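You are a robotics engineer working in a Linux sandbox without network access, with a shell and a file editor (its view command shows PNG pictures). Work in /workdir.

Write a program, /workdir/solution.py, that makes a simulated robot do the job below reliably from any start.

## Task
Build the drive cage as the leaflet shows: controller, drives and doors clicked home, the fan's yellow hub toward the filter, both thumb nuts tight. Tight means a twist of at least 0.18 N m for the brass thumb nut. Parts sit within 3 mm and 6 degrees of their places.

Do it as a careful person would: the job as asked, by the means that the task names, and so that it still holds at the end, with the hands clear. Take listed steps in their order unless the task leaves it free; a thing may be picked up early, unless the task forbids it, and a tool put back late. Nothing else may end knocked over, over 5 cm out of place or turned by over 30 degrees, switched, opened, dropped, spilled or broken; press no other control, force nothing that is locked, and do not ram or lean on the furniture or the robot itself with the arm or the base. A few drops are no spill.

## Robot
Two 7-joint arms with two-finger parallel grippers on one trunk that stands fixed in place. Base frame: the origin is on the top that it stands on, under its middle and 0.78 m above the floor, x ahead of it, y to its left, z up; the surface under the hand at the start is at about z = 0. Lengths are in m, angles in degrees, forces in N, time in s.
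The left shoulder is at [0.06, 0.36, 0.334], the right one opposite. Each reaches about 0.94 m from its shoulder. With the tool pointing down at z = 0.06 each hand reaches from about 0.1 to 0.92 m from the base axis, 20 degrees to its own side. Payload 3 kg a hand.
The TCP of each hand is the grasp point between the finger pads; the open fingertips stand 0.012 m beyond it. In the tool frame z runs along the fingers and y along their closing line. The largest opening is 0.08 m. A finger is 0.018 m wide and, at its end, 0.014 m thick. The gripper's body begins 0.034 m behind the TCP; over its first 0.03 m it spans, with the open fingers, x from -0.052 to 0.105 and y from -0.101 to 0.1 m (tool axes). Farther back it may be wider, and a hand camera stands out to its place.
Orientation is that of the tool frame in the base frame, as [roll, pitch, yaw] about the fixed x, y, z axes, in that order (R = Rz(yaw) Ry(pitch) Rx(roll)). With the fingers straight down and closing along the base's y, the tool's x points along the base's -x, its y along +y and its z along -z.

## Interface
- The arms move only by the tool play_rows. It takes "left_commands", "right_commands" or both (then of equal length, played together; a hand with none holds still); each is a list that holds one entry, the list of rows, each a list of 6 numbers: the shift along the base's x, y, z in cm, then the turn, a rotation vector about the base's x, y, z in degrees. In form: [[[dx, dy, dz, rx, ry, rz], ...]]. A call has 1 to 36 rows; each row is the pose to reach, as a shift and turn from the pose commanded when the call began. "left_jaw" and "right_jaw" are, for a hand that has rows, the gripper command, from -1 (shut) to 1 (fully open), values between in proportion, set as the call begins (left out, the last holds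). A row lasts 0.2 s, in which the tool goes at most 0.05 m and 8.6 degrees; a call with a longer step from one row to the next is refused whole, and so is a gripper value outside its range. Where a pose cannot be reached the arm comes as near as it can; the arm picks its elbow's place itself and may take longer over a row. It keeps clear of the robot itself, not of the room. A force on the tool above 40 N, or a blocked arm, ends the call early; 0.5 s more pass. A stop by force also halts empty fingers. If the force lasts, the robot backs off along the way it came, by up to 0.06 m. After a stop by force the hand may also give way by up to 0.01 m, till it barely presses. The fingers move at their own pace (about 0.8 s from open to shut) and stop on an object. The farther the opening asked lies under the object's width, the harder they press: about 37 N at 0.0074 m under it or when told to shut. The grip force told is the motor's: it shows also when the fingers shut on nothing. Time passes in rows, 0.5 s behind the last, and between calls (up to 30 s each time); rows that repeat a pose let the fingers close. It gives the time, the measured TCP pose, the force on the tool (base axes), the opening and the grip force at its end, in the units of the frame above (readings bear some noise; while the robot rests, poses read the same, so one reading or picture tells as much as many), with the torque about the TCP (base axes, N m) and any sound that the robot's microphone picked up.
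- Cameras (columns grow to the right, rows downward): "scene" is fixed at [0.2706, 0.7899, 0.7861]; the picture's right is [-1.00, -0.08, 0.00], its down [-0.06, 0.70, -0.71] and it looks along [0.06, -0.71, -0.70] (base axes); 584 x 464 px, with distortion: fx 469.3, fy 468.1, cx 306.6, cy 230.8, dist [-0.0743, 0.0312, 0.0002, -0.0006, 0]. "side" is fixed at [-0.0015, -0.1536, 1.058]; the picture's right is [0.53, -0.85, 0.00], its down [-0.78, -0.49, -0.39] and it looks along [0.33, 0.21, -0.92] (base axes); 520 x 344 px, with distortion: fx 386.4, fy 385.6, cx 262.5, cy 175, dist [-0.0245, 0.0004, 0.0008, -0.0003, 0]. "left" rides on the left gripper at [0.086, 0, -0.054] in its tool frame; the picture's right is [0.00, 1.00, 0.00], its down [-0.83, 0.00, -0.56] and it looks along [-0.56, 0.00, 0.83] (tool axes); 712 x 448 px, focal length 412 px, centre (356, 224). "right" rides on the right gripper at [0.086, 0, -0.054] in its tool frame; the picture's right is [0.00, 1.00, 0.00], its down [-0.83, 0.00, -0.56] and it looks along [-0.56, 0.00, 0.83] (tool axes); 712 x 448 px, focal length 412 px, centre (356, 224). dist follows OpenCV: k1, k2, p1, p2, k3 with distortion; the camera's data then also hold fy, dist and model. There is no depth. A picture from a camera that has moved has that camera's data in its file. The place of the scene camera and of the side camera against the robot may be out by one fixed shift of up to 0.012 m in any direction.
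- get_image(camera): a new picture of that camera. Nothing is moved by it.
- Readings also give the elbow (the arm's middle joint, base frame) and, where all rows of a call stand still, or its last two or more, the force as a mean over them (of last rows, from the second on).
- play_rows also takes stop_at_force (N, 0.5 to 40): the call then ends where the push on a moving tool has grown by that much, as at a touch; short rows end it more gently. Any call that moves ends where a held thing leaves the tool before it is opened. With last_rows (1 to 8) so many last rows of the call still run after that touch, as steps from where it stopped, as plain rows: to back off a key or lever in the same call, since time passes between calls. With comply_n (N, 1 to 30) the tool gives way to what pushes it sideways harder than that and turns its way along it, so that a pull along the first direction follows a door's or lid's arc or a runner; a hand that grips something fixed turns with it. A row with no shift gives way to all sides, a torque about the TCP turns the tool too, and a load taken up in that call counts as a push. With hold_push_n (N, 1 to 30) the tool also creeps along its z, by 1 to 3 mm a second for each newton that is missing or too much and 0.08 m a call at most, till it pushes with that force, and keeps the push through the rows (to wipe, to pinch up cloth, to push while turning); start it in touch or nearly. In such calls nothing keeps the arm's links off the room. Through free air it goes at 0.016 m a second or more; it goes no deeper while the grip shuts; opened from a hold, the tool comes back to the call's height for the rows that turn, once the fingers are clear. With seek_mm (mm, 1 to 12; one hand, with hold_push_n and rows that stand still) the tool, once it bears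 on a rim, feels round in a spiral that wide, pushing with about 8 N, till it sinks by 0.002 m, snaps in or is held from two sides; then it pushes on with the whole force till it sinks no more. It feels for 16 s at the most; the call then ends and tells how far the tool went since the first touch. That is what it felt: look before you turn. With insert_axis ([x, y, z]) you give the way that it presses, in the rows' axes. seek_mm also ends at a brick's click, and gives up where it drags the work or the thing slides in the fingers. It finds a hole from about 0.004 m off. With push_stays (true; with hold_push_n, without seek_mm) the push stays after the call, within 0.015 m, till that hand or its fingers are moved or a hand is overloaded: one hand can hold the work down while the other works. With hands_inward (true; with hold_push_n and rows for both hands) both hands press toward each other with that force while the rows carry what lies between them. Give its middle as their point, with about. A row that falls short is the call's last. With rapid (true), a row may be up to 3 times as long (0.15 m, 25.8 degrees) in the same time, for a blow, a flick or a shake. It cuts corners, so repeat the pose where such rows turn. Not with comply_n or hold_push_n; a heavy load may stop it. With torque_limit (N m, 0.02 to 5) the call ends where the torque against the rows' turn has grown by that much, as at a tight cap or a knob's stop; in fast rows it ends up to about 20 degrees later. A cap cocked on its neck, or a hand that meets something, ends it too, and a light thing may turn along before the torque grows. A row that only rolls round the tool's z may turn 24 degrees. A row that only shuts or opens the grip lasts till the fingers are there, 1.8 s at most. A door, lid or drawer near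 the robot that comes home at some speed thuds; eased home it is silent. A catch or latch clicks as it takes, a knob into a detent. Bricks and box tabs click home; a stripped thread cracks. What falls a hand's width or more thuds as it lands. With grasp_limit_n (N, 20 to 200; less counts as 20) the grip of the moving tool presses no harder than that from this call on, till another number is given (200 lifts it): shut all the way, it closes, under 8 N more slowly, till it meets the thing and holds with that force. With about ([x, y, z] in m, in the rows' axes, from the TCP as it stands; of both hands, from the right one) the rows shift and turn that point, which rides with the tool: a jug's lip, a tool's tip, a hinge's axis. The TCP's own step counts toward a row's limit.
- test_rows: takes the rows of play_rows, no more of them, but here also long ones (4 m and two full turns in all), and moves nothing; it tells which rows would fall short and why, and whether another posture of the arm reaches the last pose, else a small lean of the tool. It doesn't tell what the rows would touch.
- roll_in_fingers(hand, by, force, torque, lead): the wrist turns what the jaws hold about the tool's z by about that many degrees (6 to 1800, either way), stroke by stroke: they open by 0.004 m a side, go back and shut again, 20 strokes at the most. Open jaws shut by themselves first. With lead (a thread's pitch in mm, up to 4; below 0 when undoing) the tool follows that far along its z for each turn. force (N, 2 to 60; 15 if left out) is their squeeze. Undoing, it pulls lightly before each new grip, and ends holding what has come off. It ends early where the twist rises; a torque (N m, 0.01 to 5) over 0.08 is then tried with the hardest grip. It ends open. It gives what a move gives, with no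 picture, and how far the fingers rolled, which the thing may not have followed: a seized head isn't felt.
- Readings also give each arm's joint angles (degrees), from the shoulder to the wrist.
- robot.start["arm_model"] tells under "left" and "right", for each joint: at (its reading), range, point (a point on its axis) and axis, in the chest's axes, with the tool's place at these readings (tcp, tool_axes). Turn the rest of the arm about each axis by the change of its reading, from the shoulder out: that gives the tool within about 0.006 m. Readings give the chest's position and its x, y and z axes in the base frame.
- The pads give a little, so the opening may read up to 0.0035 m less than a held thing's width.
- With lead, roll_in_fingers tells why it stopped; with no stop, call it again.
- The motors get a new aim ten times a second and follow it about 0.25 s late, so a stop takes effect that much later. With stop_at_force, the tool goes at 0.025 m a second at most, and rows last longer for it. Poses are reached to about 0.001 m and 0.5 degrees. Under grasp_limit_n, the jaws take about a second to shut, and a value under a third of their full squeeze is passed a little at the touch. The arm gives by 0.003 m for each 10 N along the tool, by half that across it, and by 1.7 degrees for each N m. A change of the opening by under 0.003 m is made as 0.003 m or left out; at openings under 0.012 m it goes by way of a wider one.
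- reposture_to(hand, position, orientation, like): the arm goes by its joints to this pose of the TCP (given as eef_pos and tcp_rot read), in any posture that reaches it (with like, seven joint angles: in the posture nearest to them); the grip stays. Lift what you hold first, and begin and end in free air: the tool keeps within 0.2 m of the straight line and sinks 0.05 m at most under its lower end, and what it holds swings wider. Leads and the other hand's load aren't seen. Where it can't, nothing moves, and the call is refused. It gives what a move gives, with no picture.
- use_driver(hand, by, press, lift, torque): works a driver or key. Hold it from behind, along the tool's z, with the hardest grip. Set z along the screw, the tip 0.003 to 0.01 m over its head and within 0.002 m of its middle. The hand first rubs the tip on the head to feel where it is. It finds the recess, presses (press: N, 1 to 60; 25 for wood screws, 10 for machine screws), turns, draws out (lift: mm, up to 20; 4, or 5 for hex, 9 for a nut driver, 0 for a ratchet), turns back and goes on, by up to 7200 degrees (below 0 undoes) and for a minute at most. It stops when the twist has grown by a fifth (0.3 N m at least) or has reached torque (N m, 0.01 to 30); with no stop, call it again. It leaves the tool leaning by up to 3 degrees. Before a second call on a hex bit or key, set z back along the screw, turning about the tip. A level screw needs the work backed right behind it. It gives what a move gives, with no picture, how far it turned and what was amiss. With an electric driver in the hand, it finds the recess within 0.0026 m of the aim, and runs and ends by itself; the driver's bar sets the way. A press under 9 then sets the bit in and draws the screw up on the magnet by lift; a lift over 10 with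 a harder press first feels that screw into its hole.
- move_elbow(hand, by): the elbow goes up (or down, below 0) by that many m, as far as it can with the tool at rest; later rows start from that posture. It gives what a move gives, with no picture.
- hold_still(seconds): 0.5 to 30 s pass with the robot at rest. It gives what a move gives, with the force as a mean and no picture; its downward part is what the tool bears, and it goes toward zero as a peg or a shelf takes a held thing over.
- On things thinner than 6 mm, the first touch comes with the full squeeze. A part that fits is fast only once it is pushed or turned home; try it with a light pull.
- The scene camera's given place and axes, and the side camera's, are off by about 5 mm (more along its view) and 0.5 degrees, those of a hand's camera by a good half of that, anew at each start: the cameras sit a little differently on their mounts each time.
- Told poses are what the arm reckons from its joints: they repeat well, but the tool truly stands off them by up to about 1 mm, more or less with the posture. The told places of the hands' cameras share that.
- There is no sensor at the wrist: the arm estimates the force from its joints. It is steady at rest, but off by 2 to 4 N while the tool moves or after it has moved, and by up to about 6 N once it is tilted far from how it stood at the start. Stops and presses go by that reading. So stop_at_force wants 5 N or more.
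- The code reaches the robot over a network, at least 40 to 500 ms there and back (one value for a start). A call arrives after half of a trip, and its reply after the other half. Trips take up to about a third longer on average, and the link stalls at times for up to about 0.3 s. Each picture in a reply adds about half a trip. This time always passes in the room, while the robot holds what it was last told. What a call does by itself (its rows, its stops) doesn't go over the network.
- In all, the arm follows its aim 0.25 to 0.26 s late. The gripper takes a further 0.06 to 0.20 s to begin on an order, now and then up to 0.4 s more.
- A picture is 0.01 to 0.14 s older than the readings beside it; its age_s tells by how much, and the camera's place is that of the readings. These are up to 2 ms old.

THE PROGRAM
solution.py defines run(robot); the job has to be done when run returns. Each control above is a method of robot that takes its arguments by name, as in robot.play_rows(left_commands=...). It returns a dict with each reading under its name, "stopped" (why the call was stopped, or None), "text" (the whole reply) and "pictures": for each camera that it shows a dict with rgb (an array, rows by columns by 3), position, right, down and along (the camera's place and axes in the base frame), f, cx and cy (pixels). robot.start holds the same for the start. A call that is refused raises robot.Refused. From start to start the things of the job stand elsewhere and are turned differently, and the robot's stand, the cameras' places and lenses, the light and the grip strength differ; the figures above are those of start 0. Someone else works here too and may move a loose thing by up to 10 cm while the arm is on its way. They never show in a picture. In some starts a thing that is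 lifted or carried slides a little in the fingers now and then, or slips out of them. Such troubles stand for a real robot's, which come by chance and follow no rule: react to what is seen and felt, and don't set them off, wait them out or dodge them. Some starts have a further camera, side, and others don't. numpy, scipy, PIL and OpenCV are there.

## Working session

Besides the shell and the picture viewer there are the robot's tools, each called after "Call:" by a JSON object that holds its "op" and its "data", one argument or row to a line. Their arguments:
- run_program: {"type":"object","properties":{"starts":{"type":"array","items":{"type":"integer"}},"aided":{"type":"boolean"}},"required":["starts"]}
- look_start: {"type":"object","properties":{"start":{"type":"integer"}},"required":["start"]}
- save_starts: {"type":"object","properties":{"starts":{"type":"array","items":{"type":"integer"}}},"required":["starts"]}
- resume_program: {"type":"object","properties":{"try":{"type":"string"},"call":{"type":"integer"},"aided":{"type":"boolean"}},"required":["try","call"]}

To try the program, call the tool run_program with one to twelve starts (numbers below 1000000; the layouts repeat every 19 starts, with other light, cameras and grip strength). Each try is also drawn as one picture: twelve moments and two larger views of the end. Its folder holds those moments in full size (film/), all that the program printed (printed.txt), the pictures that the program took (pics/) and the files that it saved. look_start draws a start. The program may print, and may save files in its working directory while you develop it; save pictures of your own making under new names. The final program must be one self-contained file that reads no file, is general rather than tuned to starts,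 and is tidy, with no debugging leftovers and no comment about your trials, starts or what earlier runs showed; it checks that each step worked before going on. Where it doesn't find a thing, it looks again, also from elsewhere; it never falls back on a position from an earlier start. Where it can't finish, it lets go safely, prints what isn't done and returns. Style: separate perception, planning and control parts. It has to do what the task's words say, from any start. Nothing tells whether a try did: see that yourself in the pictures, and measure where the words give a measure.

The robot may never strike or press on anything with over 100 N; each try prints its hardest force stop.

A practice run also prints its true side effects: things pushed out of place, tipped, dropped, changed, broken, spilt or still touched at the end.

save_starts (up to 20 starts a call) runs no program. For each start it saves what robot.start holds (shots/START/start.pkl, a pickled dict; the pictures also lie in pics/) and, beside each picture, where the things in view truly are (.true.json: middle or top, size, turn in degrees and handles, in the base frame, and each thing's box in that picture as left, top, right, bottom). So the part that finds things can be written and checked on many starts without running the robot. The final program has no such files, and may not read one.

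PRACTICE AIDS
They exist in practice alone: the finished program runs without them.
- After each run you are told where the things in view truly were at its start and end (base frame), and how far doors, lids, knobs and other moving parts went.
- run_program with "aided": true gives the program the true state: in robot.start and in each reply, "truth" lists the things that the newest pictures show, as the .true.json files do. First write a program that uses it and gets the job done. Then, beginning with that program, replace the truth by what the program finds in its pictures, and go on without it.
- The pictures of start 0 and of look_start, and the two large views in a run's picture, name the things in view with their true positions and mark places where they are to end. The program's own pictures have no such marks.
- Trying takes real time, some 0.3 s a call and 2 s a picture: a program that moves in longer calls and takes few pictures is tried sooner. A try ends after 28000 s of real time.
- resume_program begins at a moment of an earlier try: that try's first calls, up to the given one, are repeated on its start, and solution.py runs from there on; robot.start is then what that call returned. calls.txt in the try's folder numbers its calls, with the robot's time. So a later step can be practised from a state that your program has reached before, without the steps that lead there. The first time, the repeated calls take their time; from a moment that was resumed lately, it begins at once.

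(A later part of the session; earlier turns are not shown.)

Call:
{"op": "run_program", "data": {
  "starts": [113,114,116,117,118,119,120]
}}

```text
start 113: the program ran to its end; ended at 1773 s after 634 calls; force stops 0; side effects: none; picture: runs/067_start113/film.png
truly, at the start (base frame, m): cage fan middle [0.254, -0.346, 0.043], turned -95.0 degrees; dust filter middle [0.336, 0.34, 0.072], turned -53.0 degrees; lock bar middle [0.46, -0.255, 0.019], turned -90.0 degrees; slim drive middle [0.431, 0.216, 0.058], turned -53.0 degrees; slim drive middle [0.413, 0.24, 0.058], turned -53.0 degrees; slim drive middle [0.394, 0.264, 0.058], turned -53.0 degrees; slim drive middle [0.376, 0.288, 0.058], turned -53.0 degrees; bay door middle [0.528, -0.15, 0.011], turned -157.0 degrees; bay door middle [0.465, 0.064, 0.011], turned 174.0 degrees; bay door middle [0.551, -0.244, 0.011], turned -75.0 degrees; bay door middle [0.157, -0.052, 0.011], turned 125.0 degrees; brass thumb nut middle [0.302, -0.434, 0.007], turned -23.0 degrees; brass thumb nut middle [0.434, -0.105, 0.007], turned -142.0 degrees; controller board middle [0.358, 0.311, 0.063], turned -53.0 degrees; drive cage leaflet middle [0.652, 0.143, 0.133], turned -90.0 degrees; lock bar rest middle [0.44, -0.255, 0.008], turned -90.0 degrees
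truly, at the end (base frame, m): cage fan middle [0.34, -0.022, 0.097], turned -90.0 degrees; dust filter middle [0.34, -0.05, 0.084], turned -90.0 degrees; lock bar middle [0.362, 0.03, 0.139], turned -90.0 degrees; slim drive middle [0.34, 0.056, 0.07], turned -90.0 degrees; slim drive middle [0.34, 0.08, 0.07], turned -90.0 degrees; slim drive middle [0.34, 0.032, 0.07], turned -90.0 degrees; slim drive middle [0.34, 0.008, 0.07], turned -90.0 degrees; bay door middle [0.34, 0.056, 0.136], turned -90.0 degrees; bay door middle [0.34, 0.032, 0.136], turned -90.0 degrees; bay door middle [0.34, 0.08, 0.136], turned -90.0 degrees; bay door middle [0.34, 0.008, 0.136], turned -90.0 degrees; brass thumb nut middle [0.362, -0.07, 0.15], turned -21.0 degrees; brass thumb nut middle [0.362, 0.13, 0.15], turned -133.0 degrees; controller board middle [0.34, 0.103, 0.075], turned -90.0 degrees; drive rest middle [0.383, 0.278, 0.014], turned -53.0 degrees; lock bar rest middle [0.44, -0.255, 0.008], turned -90.0 degrees
nut: the right arm fell short
The drive cage is built.

start 114: the program ran to its end; ended at 1432 s after 610 calls; force stops 0; side effects: none; picture: runs/067_start114/film.png
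truly, at the start (base frame, m): cage fan middle [0.305, -0.248, 0.043], turned -73.0 degrees; dust filter middle [0.377, 0.467, 0.072], turned -97.0 degrees; lock bar middle [0.463, -0.129, 0.019], turned -96.0 degrees; slim drive middle [0.358, 0.312, 0.058], turned -97.0 degrees; slim drive middle [0.362, 0.342, 0.058], turned -97.0 degrees; slim drive middle [0.365, 0.371, 0.058], turned -97.0 degrees; slim drive middle [0.369, 0.401, 0.058], turned -97.0 degrees; bay door middle [0.512, 0.17, 0.011], turned -63.0 degrees; bay door middle [0.229, 0.133, 0.011], turned 138.0 degrees; bay door middle [0.232, -0.307, 0.011], turned 63.0 degrees; bay door middle [0.466, 0.066, 0.011], turned -8.0 degrees; brass thumb nut middle [0.179, 0.045, 0.007], turned -82.0 degrees; brass thumb nut middle [0.532, -0.161, 0.007], turned -49.0 degrees; controller board middle [0.373, 0.43, 0.063], turned -97.0 degrees; drive cage frame middle [0.34, 0.13, 0.083], turned -90.0 degrees; drive cage leaflet middle [0.695, 0.067, 0.133], turned -89.0 degrees
truly, at the end (base frame, m): cage fan middle [0.34, 0.077, 0.097], turned -90.0 degrees; dust filter middle [0.34, 0.05, 0.084], turned -90.0 degrees; lock bar middle [0.362, 0.129, 0.139], turned -90.0 degrees; slim drive middle [0.34, 0.108, 0.07], turned -90.0 degrees; slim drive middle [0.34, 0.132, 0.07], turned -90.0 degrees; slim drive middle [0.34, 0.156, 0.07], turned -90.0 degrees; slim drive middle [0.34, 0.18, 0.07], turned -90.0 degrees; bay door middle [0.34, 0.132, 0.136], turned -90.0 degrees; bay door middle [0.34, 0.108, 0.136], turned -90.0 degrees; bay door middle [0.34, 0.156, 0.136], turned -90.0 degrees; bay door middle [0.34, 0.18, 0.136], turned -90.0 degrees; brass thumb nut middle [0.362, 0.03, 0.15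], turned -95.0 degrees; brass thumb nut middle [0.362, 0.23, 0.15], turned -56.0 degrees; controller board middle [0.34, 0.203, 0.075], turned -90.0 degrees; drive rest middle [0.368, 0.389, 0.014], turned -97.0 degrees
The drive cage is built.

start 116: the program ran to its end; ended at 1676 s after 661 calls; force stops 0; side effects: none; picture: runs/067_start116/film.png
truly, at the start (base frame, m): cage fan middle [0.315, -0.328, 0.043], turned -90.0 degrees; dust filter middle [0.257, 0.396, 0.072], turned -96.0 degrees; lock bar middle [0.458, -0.297, 0.019], turned -88.0 degrees; slim drive middle [0.241, 0.241, 0.058], turned -96.0 degrees; slim drive middle [0.244, 0.271, 0.058], turned -96.0 degrees; slim drive middle [0.247, 0.3, 0.058], turned -96.0 degrees; slim drive middle [0.25, 0.33, 0.058], turned -96.0 degrees; bay door middle [0.233, -0.01, 0.011], turned -96.0 degrees; bay door middle [0.5, -0.073, 0.011], turned 108.0 degrees; bay door middle [0.355, -0.42, 0.011], turned 168.0 degrees; bay door middle [0.193, -0.245, 0.011], turned -90.0 degrees; brass thumb nut middle [0.528, -0.255, 0.007], turned -36.0 degrees; brass thumb nut middle [0.331, -0.113, 0.007], turned 52.0 degrees; controller board middle [0.253, 0.36, 0.063], turned -96.0 degrees; drive cage leaflet middle [0.709, -0.052, 0.133], turned -96.0 degrees; lock bar rest middle [0.438, -0.298, 0.008], turned -88.0 degrees
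truly, at the end (base frame, m): cage fan middle [0.34, -0.022, 0.097], turned -90.0 degrees; dust filter middle [0.34, -0.05, 0.084], turned -90.0 degrees; lock bar middle [0.362, 0.03, 0.139], turned -90.0 degrees; slim drive middle [0.34, 0.056, 0.07], turned -90.0 degrees; slim drive middle [0.34, 0.08, 0.07], turned -90.0 degrees; slim drive middle [0.34, 0.008, 0.07], turned -90.0 degrees; slim drive middle [0.34, 0.032, 0.07], turned -90.0 degrees; bay door middle [0.34, 0.08, 0.136], turned -91.0 degrees; bay door middle [0.34, 0.056, 0.136], turned -90.0 degrees; bay door middle [0.34, 0.032, 0.136], turned -90.0 degrees; bay door middle [0.34, 0.008, 0.136], turned -91.0 degrees; brass thumb nut middle [0.362, 0.13, 0.15], turned -69.0 degrees; brass thumb nut middle [0.362, -0.07, 0.15], turned 58.0 degrees; controller board middle [0.34, 0.103, 0.075], turned -90.0 degrees; lock bar rest middle [0.438, -0.298, 0.008], turned -88.0 degrees
filter: it isn't where it was
door: it isn't where it was
The drive cage is built.

start 117: the program ran to its end; ended at 1522 s after 644 calls; force stops 0; side effects: none; picture: runs/067_start117/film.png
truly, at the start (base frame, m): cage fan middle [0.281, -0.347, 0.043], turned -86.0 degrees; dust filter middle [0.35, 0.294, 0.072], turned -55.0 degrees; lock bar middle [0.41, -0.305, 0.019], turned -90.0 degrees; slim drive middle [0.441, 0.167, 0.058], turned -55.0 degrees; slim drive middle [0.423, 0.191, 0.058], turned -55.0 degrees; slim drive middle [0.406, 0.216, 0.058], turned -55.0 degrees; slim drive middle [0.388, 0.24, 0.058], turned -55.0 degrees; bay door middle [0.481, -0.281, 0.011], turned 97.0 degrees; bay door middle [0.138, -0.066, 0.011], turned 7.0 degrees; bay door middle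 [0.174, -0.249, 0.013], turned 130.0 degrees; bay door middle [0.065, -0.09, 0.011], turned -131.0 degrees; brass thumb nut middle [0.228, -0.436, 0.007], turned 76.0 degrees; brass thumb nut middle [0.485, -0.228, 0.007], turned 30.0 degrees; controller board middle [0.371, 0.264, 0.063], turned -55.0 degrees; drive cage leaflet middle [0.657, 0.051, 0.133], turned -94.0 degrees; lock bar rest middle [0.39, -0.305, 0.008], turned -90.0 degrees
truly, at the end (base frame, m): cage fan middle [0.29, -0.072, 0.097], turned -90.0 degrees; dust filter middle [0.29, -0.1, 0.084], turned -90.0 degrees; lock bar middle [0.312, -0.02, 0.139], turned -90.0 degrees; slim drive middle [0.29, 0.006, 0.07], turned -90.0 degrees; slim drive middle [0.29, 0.03, 0.07], turned -90.0 degrees; slim drive middle [0.29, -0.018, 0.07], turned -90.0 degrees; slim drive middle [0.29, -0.042, 0.07], turned -90.0 degrees; bay door middle [0.29, 0.03, 0.136], turned -90.0 degrees; bay door middle [0.29, 0.006, 0.136], turned -91.0 degrees; bay door middle [0.29, -0.018, 0.136], turned -90.0 degrees; bay door middle [0.29, -0.042, 0.136], turned -90.0 degrees; brass thumb nut middle [0.312, -0.12, 0.15], turned 77.0 degrees; brass thumb nut middle [0.312, 0.08, 0.15], turned -7.0 degrees; controller board middle [0.29, 0.053, 0.075], turned -90.0 degrees; lock bar rest middle [0.39, -0.305, 0.008], turned -90.0 degrees; processor fan middle [0.435, 0.59, 0.008], turned -90.0 degrees
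nut: the fingers didn't close on it
The drive cage is built.

start 118: the program ran to its end; ended at 1540 s after 665 calls; force stops 0; side effects: none; picture: runs/067_start118/film.png
truly, at the start (base frame, m): cage fan middle [0.28, -0.354, 0.043], turned -89.0 degrees; dust filter middle [0.337, 0.36, 0.072], turned -54.0 degrees; lock bar middle [0.432, -0.286, 0.019], turned -102.0 degrees; slim drive middle [0.429, 0.234, 0.058], turned -54.0 degrees; slim drive middle [0.412, 0.259, 0.058], turned -54.0 degrees; slim drive middle [0.394, 0.283, 0.058], turned -54.0 degrees; slim drive middle [0.376, 0.307, 0.058], turned -54.0 degrees; bay door middle [0.157, -0.14, 0.011], turned -51.0 degrees; bay door middle [0.163, 0.016, 0.011], turned 57.0 degrees; bay door middle [0.428, -0.037, 0.011], turned 109.0 degrees; bay door middle [0.408, -0.11, 0.011], turned -75.0 degrees; brass thumb nut middle [0.369, -0.32, 0.015], turned -160.0 degrees; brass thumb nut middle [0.198, -0.067, 0.007], turned 72.0 degrees; controller board middle [0.359, 0.331, 0.063], turned -54.0 degrees; drive cage leaflet middle [0.604, -0.077, 0.133], turned -93.0 degrees; drive rest middle [0.383, 0.297, 0.014], turned -54.0 degrees
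truly, at the end (base frame, m): cage fan middle [0.289, -0.022, 0.097], turned -90.0 degrees; dust filter middle [0.289, -0.05, 0.084], turned -90.0 degrees; lock bar middle [0.311, 0.03, 0.139], turned -90.0 degrees; slim drive middle [0.29, 0.056, 0.07], turned -90.0 degrees; slim drive middle [0.29, 0.08, 0.07], turned -90.0 degrees; slim drive middle [0.29, 0.032, 0.07], turned -90.0 degrees; slim drive middle [0.29, 0.008, 0.07], turned -90.0 degrees; bay door middle [0.29, 0.032, 0.136], turned -90.0 degrees; bay door middle [0.29, 0.008, 0.136], turned -90.0 degrees; bay door middle [0.29, 0.056, 0.136], turned -90.0 degrees; bay door middle [0.29, 0.08, 0.136], turned -90.0 degrees; brass thumb nut middle [0.312, 0.13, 0.15], turned -94.0 degrees; brass thumb nut middle [0.312, -0.07, 0.15], turned 158.0 degrees; controller board middle [0.29, 0.103, 0.075], turned -90.0 degrees; drive rest middle [0.383, 0.297, 0.014], turned -54.0 degrees; lock bar rest middle [0.413, -0.282, 0.008], turned -102.0 degrees
door: the left arm was stopped: stopped in row 6 (left hand): the held thing left the tool; the commanded pose is now the measured one
The drive cage is built.

start 119: the program ran to its end; ended at 1339 s after 614 calls; force stops 1, the hardest at 40 N; side effects: none; picture: runs/067_start119/film.png
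truly, at the start (base frame, m): cage fan middle [0.192, -0.186, 0.043], turned -112.0 degrees; dust filter middle [0.332, 0.502, 0.072], turned -85.0 degrees; lock bar middle [0.447, -0.191, 0.019], turned -104.0 degrees; slim drive middle [0.347, 0.347, 0.058], turned -85.0 degrees; slim drive middle [0.344, 0.377, 0.058], turned -85.0 degrees; slim drive middle [0.341, 0.407, 0.058], turned -85.0 degrees; slim drive middle [0.338, 0.437, 0.058], turned -85.0 degrees; bay door middle [0.568, -0.016, 0.011], turned -52.0 degrees; bay door middle [0.187, -0.101, 0.018], turned 70.0 degrees; bay door middle [0.55, -0.175, 0.011], turned -1.0 degrees; bay door middle [0.185, -0.236, 0.011], turned 61.0 degrees; brass thumb nut middle [0.511, 0.174, 0.007], turned 54.0 degrees; brass thumb nut middle [0.461, 0.122, 0.007], turned 125.0 degrees; controller board middle [0.335, 0.466, 0.063], turned -85.0 degrees; drive rest middle [0.339, 0.425, 0.014], turned -85.0 degrees; drive cage leaflet middle [0.729, 0.116, 0.133], turned -88.0 degrees
truly, at the end (base frame, m): cage fan middle [0.34, 0.078, 0.097], turned -90.0 degrees; dust filter middle [0.34, 0.05, 0.084], turned -90.0 degrees; lock bar middle [0.362, 0.13, 0.139], turned -90.0 degrees; slim drive middle [0.34, 0.18, 0.07], turned -90.0 degrees; slim drive middle [0.34, 0.156, 0.07], turned -90.0 degrees; slim drive middle [0.34, 0.108, 0.07], turned -90.0 degrees; slim drive middle [0.34, 0.132, 0.07], turned -90.0 degrees; bay door middle [0.34, 0.132, 0.136], turned -90.0 degrees; bay door middle [0.34, 0.108, 0.136], turned -90.0 degrees; bay door middle [0.34, 0.18, 0.136], turned -90.0 degrees; bay door middle [0.34, 0.156, 0.136], turned -90.0 degrees; brass thumb nut middle [0.362, 0.03, 0.15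], turned 27.0 degrees; brass thumb nut middle [0.362, 0.23, 0.15], turned 85.0 degrees; controller board middle [0.34, 0.203, 0.075], turned -90.0 degrees; drive rest middle [0.339, 0.425, 0.014], turned -85.0 degrees
The drive cage is built.

start 120: the program ran to its end; ended at 1421 s after 643 calls; force stops 0; side effects: none; picture: runs/067_start120/film.png
truly, at the start (base frame, m): cage fan middle [0.315, -0.428, 0.043], turned -90.0 degrees; dust filter middle [0.252, 0.303, 0.072], turned -88.0 degrees; lock bar middle [0.484, -0.325, 0.019], turned -89.0 degrees; slim drive middle [0.259, 0.147, 0.058], turned -88.0 degrees; slim drive middle [0.258, 0.177, 0.058], turned -88.0 degrees; slim drive middle [0.256, 0.207, 0.058], turned -88.0 degrees; slim drive middle [0.255, 0.237, 0.058], turned -88.0 degrees; bay door middle [0.284, -0.522, 0.011], turned -126.0 degrees; bay door middle [0.342, -0.224, 0.013], turned -98.0 degrees; bay door middle [0.242, -0.201, 0.011], turned -88.0 degrees; bay door middle [0.203, -0.435, 0.011], turned -115.0 degrees; brass thumb nut middle [0.22, -0.082, 0.007], turned -43.0 degrees; brass thumb nut middle [0.593, -0.363, 0.007], turned 40.0 degrees; controller board middle [0.254, 0.266, 0.063], turned -88.0 degrees; drive cage leaflet middle [0.701, -0.092, 0.133], turned -98.0 degrees; lock bar rest middle [0.464, -0.326, 0.008], turned -89.0 degrees
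truly, at the end (base frame, m): cage fan middle [0.34, -0.122, 0.097], turned -90.0 degrees; dust filter middle [0.341, -0.15, 0.084], turned -90.0 degrees; lock bar middle [0.362, -0.07, 0.139], turned -90.0 degrees; slim drive middle [0.34, -0.02, 0.07], turned -90.0 degrees; slim drive middle [0.34, -0.044, 0.07], turned -90.0 degrees; slim drive middle [0.34, -0.068, 0.07], turned -90.0 degrees; slim drive middle [0.34, -0.092, 0.07], turned -90.0 degrees; bay door middle [0.34, -0.02, 0.136], turned -90.0 degrees; bay door middle [0.34, -0.068, 0.136], turned -90.0 degrees; bay door middle [0.34, -0.044, 0.136], turned -90.0 degrees; bay door middle [0.34, -0.092, 0.136], turned -90.0 degrees; brass thumb nut middle [0.362, 0.03, 0.15], turned -34.0 degrees; brass thumb nut middle [0.362, -0.17, 0.15], turned 102.0 degrees; controller board middle [0.34, 0.003, 0.075], turned -90.0 degrees; beeper middle [0.38, 0.534, 0.017], turned -90.0 degrees; push pin middle [0.38, 0.574, 0.025], turned -90.0 degrees
nut: it isn't where it was
nut: the right arm was stopped: stopped in row 7 (right hand): the held thing left the tool; the commanded pose is now the measured one
The drive cage is built.
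```

```bash
cd /workdir; cmp solution.py dev/solution_final_067.py && echo "solution.py is the final build"; cmp solution.py runs/067_start119/solution.py && echo "same as run 067"; pgrep -fa sim.py; cat runs/067_start119/printed.txt
```

```text
solution.py is the final build
same as run 067
The drive cage is built.
```

View /workdir/runs/067_start119/film.png

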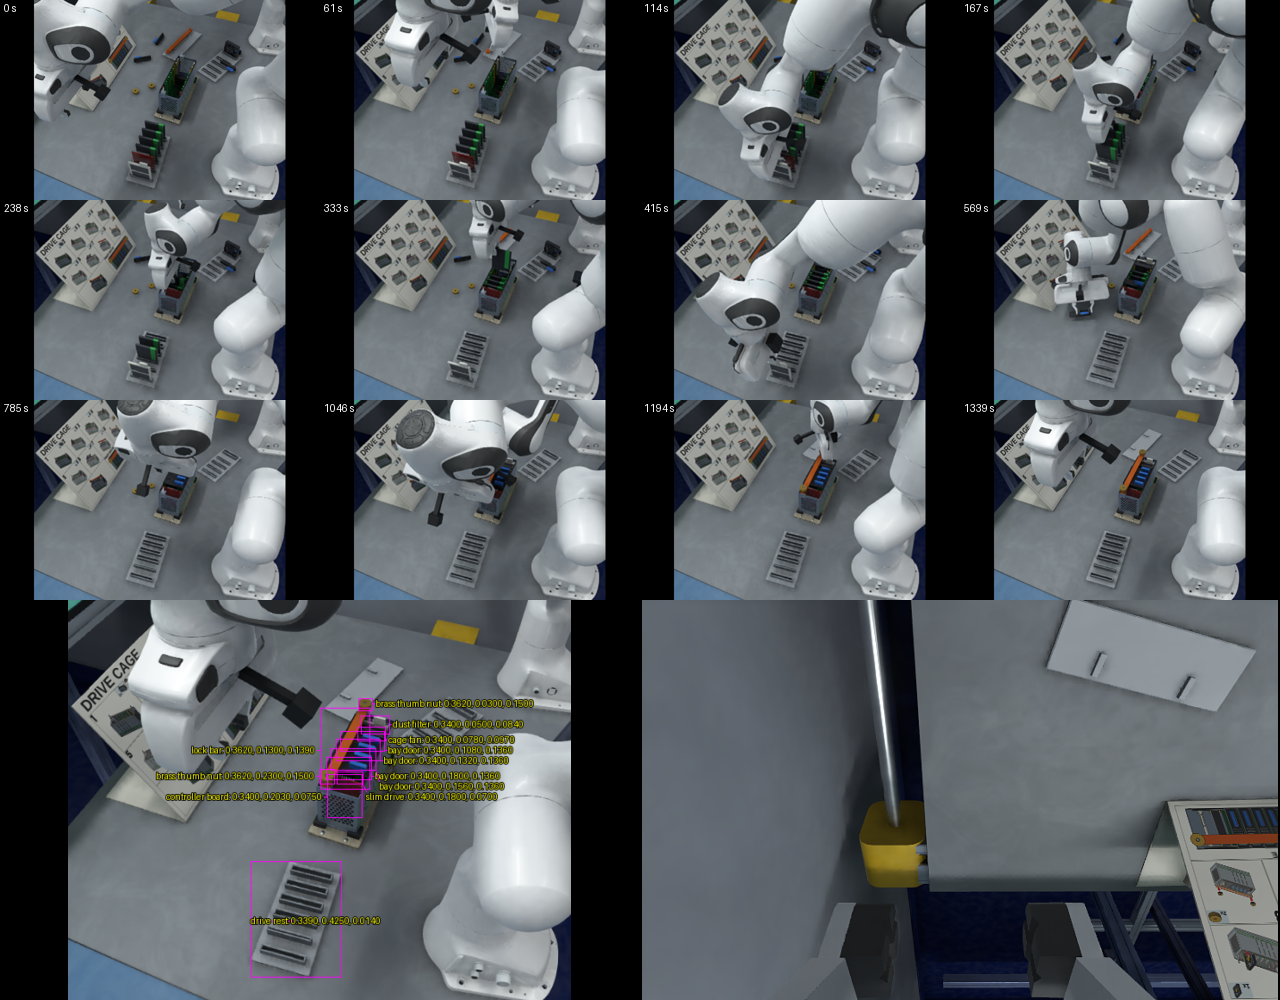

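Call:
{"op": "run_program", "data": {
  "starts": [121,122,126,134,142]
}}

```text
start 121: the program ran to its end; ended at 1457 s after 656 calls; force stops 1, the hardest at 40 N; side effects: none; picture: runs/068_start121/film.png
truly, at the start (base frame, m): cage fan middle [0.325, -0.326, 0.043], turned -91.0 degrees; dust filter middle [0.214, 0.383, 0.072], turned -63.0 degrees; lock bar middle [0.455, -0.228, 0.019], turned -90.0 degrees; slim drive middle [0.285, 0.244, 0.058], turned -63.0 degrees; slim drive middle [0.272, 0.27, 0.058], turned -63.0 degrees; slim drive middle [0.258, 0.297, 0.058], turned -63.0 degrees; slim drive middle [0.244, 0.324, 0.058], turned -63.0 degrees; bay door middle [0.503, 0.038, 0.011], turned -157.0 degrees; bay door middle [0.202, -0.297, 0.011], turned 20.0 degrees; bay door middle [0.304, -0.395, 0.011], turned -110.0 degrees; bay door middle [0.22, 0.03, 0.011], turned -72.0 degrees; brass thumb nut middle [0.439, -0.069, 0.007], turned -95.0 degrees; brass thumb nut middle [0.515, -0.156, 0.007], turned 71.0 degrees; controller board middle [0.231, 0.35, 0.063], turned -63.0 degrees; drive cage leaflet middle [0.669, 0.11, 0.133], turned -89.0 degrees; lock bar rest middle [0.435, -0.228, 0.008], turned -90.0 degrees
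truly, at the end (base frame, m): cage fan middle [0.34, -0.023, 0.097], turned -90.0 degrees; dust filter middle [0.34, -0.05, 0.084], turned -90.0 degrees; lock bar middle [0.363, 0.029, 0.139], turned -90.0 degrees; slim drive middle [0.34, 0.08, 0.07], turned -90.0 degrees; slim drive middle [0.34, 0.056, 0.07], turned -90.0 degrees; slim drive middle [0.34, 0.008, 0.07], turned -90.0 degrees; slim drive middle [0.34, 0.032, 0.07], turned -90.0 degrees; bay door middle [0.34, 0.032, 0.136], turned -90.0 degrees; bay door middle [0.34, 0.08, 0.136], turned -90.0 degrees; bay door middle [0.34, 0.008, 0.136], turned -90.0 degrees; bay door middle [0.34, 0.056, 0.136], turned -90.0 degrees; brass thumb nut middle [0.362, -0.07, 0.15], turned -153.0 degrees; brass thumb nut middle [0.362, 0.13, 0.15], turned 66.0 degrees; controller board middle [0.34, 0.103, 0.075], turned -90.0 degrees
filter: it isn't where it was
nut: it isn't where it was
The drive cage is built.

start 122: the program ran to its end; ended at 1704 s after 657 calls; force stops 0; side effects: none; picture: runs/068_start122/film.png
truly, at the start (base frame, m): cage fan middle [0.381, -0.322, 0.043], turned -85.0 degrees; dust filter middle [0.453, 0.406, 0.072], turned -109.0 degrees; lock bar middle [0.532, -0.25, 0.019], turned -88.0 degrees; slim drive middle [0.402, 0.259, 0.058], turned -109.0 degrees; slim drive middle [0.412, 0.287, 0.058], turned -109.0 degrees; slim drive middle [0.421, 0.315, 0.058], turned -109.0 degrees; slim drive middle [0.431, 0.344, 0.058], turned -109.0 degrees; bay door middle [0.194, -0.066, 0.011], turned -165.0 degrees; bay door middle [0.476, -0.339, 0.019], turned -171.0 degrees; bay door middle [0.506, -0.084, 0.011], turned 107.0 degrees; bay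 door middle [0.392, -0.43, 0.011], turned -137.0 degrees; brass thumb nut middle [0.437, 0.02, 0.007], turned -26.0 degrees; brass thumb nut middle [0.465, -0.255, 0.01], turned -121.0 degrees; controller board middle [0.441, 0.372, 0.063], turned -109.0 degrees; lock bar rest middle [0.512, -0.251, 0.008], turned -88.0 degrees; drive rest middle [0.427, 0.333, 0.014], turned -109.0 degrees
truly, at the end (base frame, m): cage fan middle [0.34, -0.022, 0.097], turned -90.0 degrees; dust filter middle [0.34, -0.05, 0.084], turned -90.0 degrees; lock bar middle [0.362, 0.03, 0.139], turned -90.0 degrees; slim drive middle [0.34, 0.056, 0.07], turned -90.0 degrees; slim drive middle [0.34, 0.08, 0.07], turned -90.0 degrees; slim drive middle [0.34, 0.008, 0.07], turned -90.0 degrees; slim drive middle [0.34, 0.032, 0.07], turned -90.0 degrees; bay door middle [0.34, 0.008, 0.136], turned -90.0 degrees; bay door middle [0.34, 0.08, 0.136], turned -90.0 degrees; bay door middle [0.34, 0.032, 0.136], turned -90.0 degrees; bay door middle [0.34, 0.056, 0.136], turned -90.0 degrees; brass thumb nut middle [0.362, 0.13, 0.15], turned -41.0 degrees; brass thumb nut middle [0.362, -0.07, 0.15], turned -139.0 degrees; controller board middle [0.34, 0.103, 0.075], turned -90.0 degrees; drive rest middle [0.427, 0.333, 0.014], turned -109.0 degrees
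door: it isn't where it was
nut: it isn't where it was
The drive cage is built.

start 126: the program ran to its end; ended at 1658 s after 721 calls; force stops 0; side effects: none; picture: runs/068_start126/film.png
truly, at the start (base frame, m): cage fan middle [0.265, -0.228, 0.043], turned -90.0 degrees; dust filter middle [0.354, 0.467, 0.072], turned -125.0 degrees; lock bar middle [0.41, -0.155, 0.019], turned -90.0 degrees; slim drive middle [0.265, 0.339, 0.058], turned -125.0 degrees; slim drive middle [0.282, 0.364, 0.058], turned -125.0 degrees; slim drive middle [0.299, 0.389, 0.058], turned -125.0 degrees; slim drive middle [0.316, 0.413, 0.058], turned -125.0 degrees; bay door middle [0.387, 0.074, 0.011], turned 14.0 degrees; bay door middle [0.307, -0.061, 0.02], turned 14.0 degrees; bay door middle [0.178, -0.143, 0.011], turned -10.0 degrees; bay door middle [0.463, -0.121, 0.011], turned -9.0 degrees; brass thumb nut middle [0.526, -0.205, 0.007], turned 146.0 degrees; brass thumb nut middle [0.368, -0.332, 0.007], turned -1.0 degrees; controller board middle [0.333, 0.437, 0.063], turned -125.0 degrees; drive cage leaflet middle [0.616, 0.115, 0.133], turned -90.0 degrees; lock bar rest middle [0.39, -0.155, 0.008], turned -90.0 degrees
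truly, at the end (base frame, m): cage fan middle [0.29, 0.078, 0.097], turned -90.0 degrees; dust filter middle [0.29, 0.049, 0.084], turned -90.0 degrees; lock bar middle [0.312, 0.13, 0.139], turned -90.0 degrees; slim drive middle [0.29, 0.108, 0.07], turned -90.0 degrees; slim drive middle [0.29, 0.132, 0.07], turned -90.0 degrees; slim drive middle [0.29, 0.156, 0.07], turned -90.0 degrees; slim drive middle [0.29, 0.18, 0.07], turned -90.0 degrees; bay door middle [0.29, 0.156, 0.136], turned -90.0 degrees; bay door middle [0.29, 0.108, 0.136], turned -90.0 degrees; bay door middle [0.29, 0.132, 0.136], turned -90.0 degrees; bay door middle [0.29, 0.18, 0.136], turned -90.0 degrees; brass thumb nut middle [0.312, 0.23, 0.15], turned 171.0 degrees; brass thumb nut middle [0.312, 0.03, 0.15], turned -20.0 degrees; controller board middle [0.29, 0.203, 0.075], turned -90.0 degrees; drive rest middle [0.309, 0.403, 0.014], turned -125.0 degrees
fan: the right arm was stopped: stopped in row 6 (right hand): the held thing left the tool; the commanded pose is now the measured one
bar: the right arm was stopped: stopped in row 4 (right hand): the held thing left the tool; the commanded pose is now the measured one
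bar: the right arm was stopped: stopped in row 5 (right hand): the held thing left the tool; the commanded pose is now the measured one
The drive cage is built.

start 134: the program ran to its end; ended at 1710 s after 688 calls; force stops 0; side effects: none; picture: runs/068_start134/film.png
truly, at the start (base frame, m): cage fan middle [0.277, -0.179, 0.043], turned -92.0 degrees; dust filter middle [0.337, 0.574, 0.072], turned -106.0 degrees; lock bar middle [0.41, -0.105, 0.019], turned -90.0 degrees; slim drive middle [0.294, 0.424, 0.058], turned -106.0 degrees; slim drive middle [0.302, 0.453, 0.058], turned -106.0 degrees; slim drive middle [0.31, 0.482, 0.058], turned -106.0 degrees; slim drive middle [0.318, 0.511, 0.058], turned -106.0 degrees; bay door middle [0.565, -0.01, 0.011], turned -155.0 degrees; bay door middle [0.417, 0.232, 0.011], turned -55.0 degrees; bay door middle [0.188, -0.089, 0.011], turned 173.0 degrees; bay door middle [0.188, 0.066, 0.011], turned -179.0 degrees; brass thumb nut middle [0.468, 0.127, 0.007], turned 16.0 degrees; brass thumb nut middle [0.135, -0.235, 0.007], turned 66.0 degrees; controller board middle [0.327, 0.539, 0.063], turned -106.0 degrees; lock bar rest middle [0.39, -0.105, 0.008], turned -90.0 degrees; drive rest middle [0.315, 0.499, 0.014], turned -106.0 degrees
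truly, at the end (base frame, m): cage fan middle [0.289, 0.128, 0.097], turned -90.0 degrees; dust filter middle [0.29, 0.1, 0.084], turned -90.0 degrees; lock bar middle [0.312, 0.179, 0.139], turned -90.0 degrees; slim drive middle [0.29, 0.158, 0.07], turned -90.0 degrees; slim drive middle [0.29, 0.182, 0.07], turned -90.0 degrees; slim drive middle [0.29, 0.206, 0.07], turned -90.0 degrees; slim drive middle [0.29, 0.23, 0.07], turned -90.0 degrees; bay door middle [0.29, 0.23, 0.136], turned -90.0 degrees; bay door middle [0.29, 0.206, 0.136], turned -90.0 degrees; bay door middle [0.29, 0.182, 0.136], turned -91.0 degrees; bay door middle [0.29, 0.158, 0.136], turned -90.0 degrees; brass thumb nut middle [0.312, 0.28, 0.15], turned 14.0 degrees; brass thumb nut middle [0.312, 0.08, 0.15], turned 97.0 degrees; controller board middle [0.29, 0.253, 0.075], turned -90.0 degrees; drive rest middle [0.315, 0.499, 0.014], turned -106.0 degrees; drive cage leaflet middle [0.651, 0.276, 0.133], turned -91.0 degrees
bar: the right arm was stopped: stopped in row 6 (right hand): the held thing left the tool; the commanded pose is now the measured one
The drive cage is built.

start 142: the program ran to its end; ended at 1447 s after 655 calls; force stops 0; side effects: none; picture: runs/068_start142/film.png
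truly, at the start (base frame, m): cage fan middle [0.231, -0.291, 0.043], turned -87.0 degrees; dust filter middle [0.361, 0.409, 0.072], turned -98.0 degrees; lock bar middle [0.36, -0.205, 0.019], turned -90.0 degrees; slim drive middle [0.338, 0.255, 0.058], turned -98.0 degrees; slim drive middle [0.343, 0.285, 0.058], turned -98.0 degrees; slim drive middle [0.347, 0.314, 0.058], turned -98.0 degrees; slim drive middle [0.351, 0.344, 0.058], turned -98.0 degrees; bay door middle [0.134, -0.098, 0.011], turned 0.0 degrees; bay door middle [0.388, 0.1, 0.011], turned 51.0 degrees; bay door middle [0.433, -0.225, 0.011], turned 87.0 degrees; bay door middle [0.131, -0.023, 0.011], turned -60.0 degrees; brass thumb nut middle [0.464, -0.175, 0.007], turned 111.0 degrees; brass thumb nut middle [0.397, -0.028, 0.007], turned 98.0 degrees; controller board middle [0.356, 0.373, 0.063], turned -98.0 degrees; drive cage leaflet middle [0.557, 0.077, 0.133], turned -93.0 degrees; drive rest middle [0.35, 0.332, 0.014], turned -98.0 degrees
truly, at the end (base frame, m): cage fan middle [0.241, 0.028, 0.097], turned -90.0 degrees; dust filter middle [0.24, 0.0, 0.084], turned -90.0 degrees; lock bar middle [0.263, 0.08, 0.139], turned -90.0 degrees; slim drive middle [0.24, 0.106, 0.07], turned -90.0 degrees; slim drive middle [0.24, 0.082, 0.07], turned -90.0 degrees; slim drive middle [0.24, 0.058, 0.07], turned -90.0 degrees; slim drive middle [0.24, 0.13, 0.07], turned -90.0 degrees; bay door middle [0.24, 0.082, 0.136], turned -90.0 degrees; bay door middle [0.24, 0.13, 0.136], turned -90.0 degrees; bay door middle [0.24, 0.106, 0.136], turned -90.0 degrees; bay door middle [0.24, 0.058, 0.136], turned -90.0 degrees; brass thumb nut middle [0.262, -0.02, 0.15], turned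 144.0 degrees; brass thumb nut middle [0.262, 0.18, 0.15], turned 94.0 degrees; controller board middle [0.24, 0.153, 0.075], turned -90.0 degrees; drive rest middle [0.35, 0.332, 0.014], turned -98.0 degrees
The drive cage is built.
```

View /workdir/runs/068_start126/film.png

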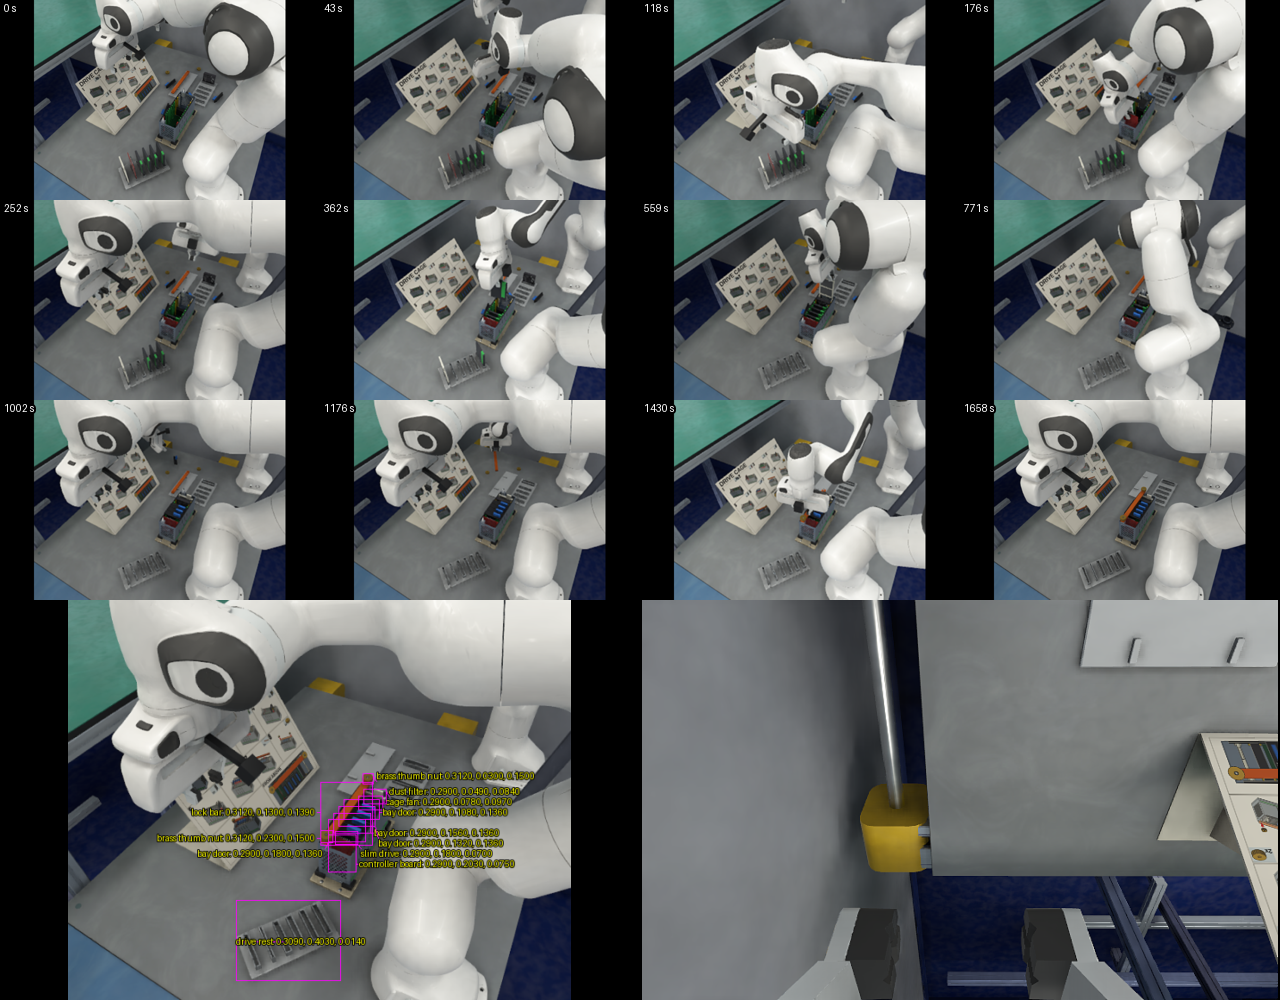

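```bash
cd /workdir; cmp solution.py dev/solution_final_067.py && cmp solution.py runs/068_start126/solution.py && echo "final build, unchanged"; grep -n -E "^(import|from) " solution.py; grep -c -E "open\(|pickle|truth|#D|log_" solution.py; cat runs/06[78]_*/printed.txt | sed -E 's/the (left|right) arm (was stopped|didn.t get there).*left the tool.*/slipped out/' | sort | uniq -c
```

```text
final build, unchanged
7:import copy
8:import functools
9:import heapq
10:import itertools
11:import time
13:import cv2
14:import numpy as np
15:from scipy import ndimage
16:from scipy.spatial import ConvexHull
17:from scipy.spatial.transform import Rotation
0
     12 The drive cage is built.
      3 bar: slipped out
      2 door: it isn't where it was
      1 door: slipped out
      1 fan: slipped out
      2 filter: it isn't where it was
      3 nut: it isn't where it was
      1 nut: slipped out
      1 nut: the fingers didn't close on it
      1 nut: the right arm fell short
```

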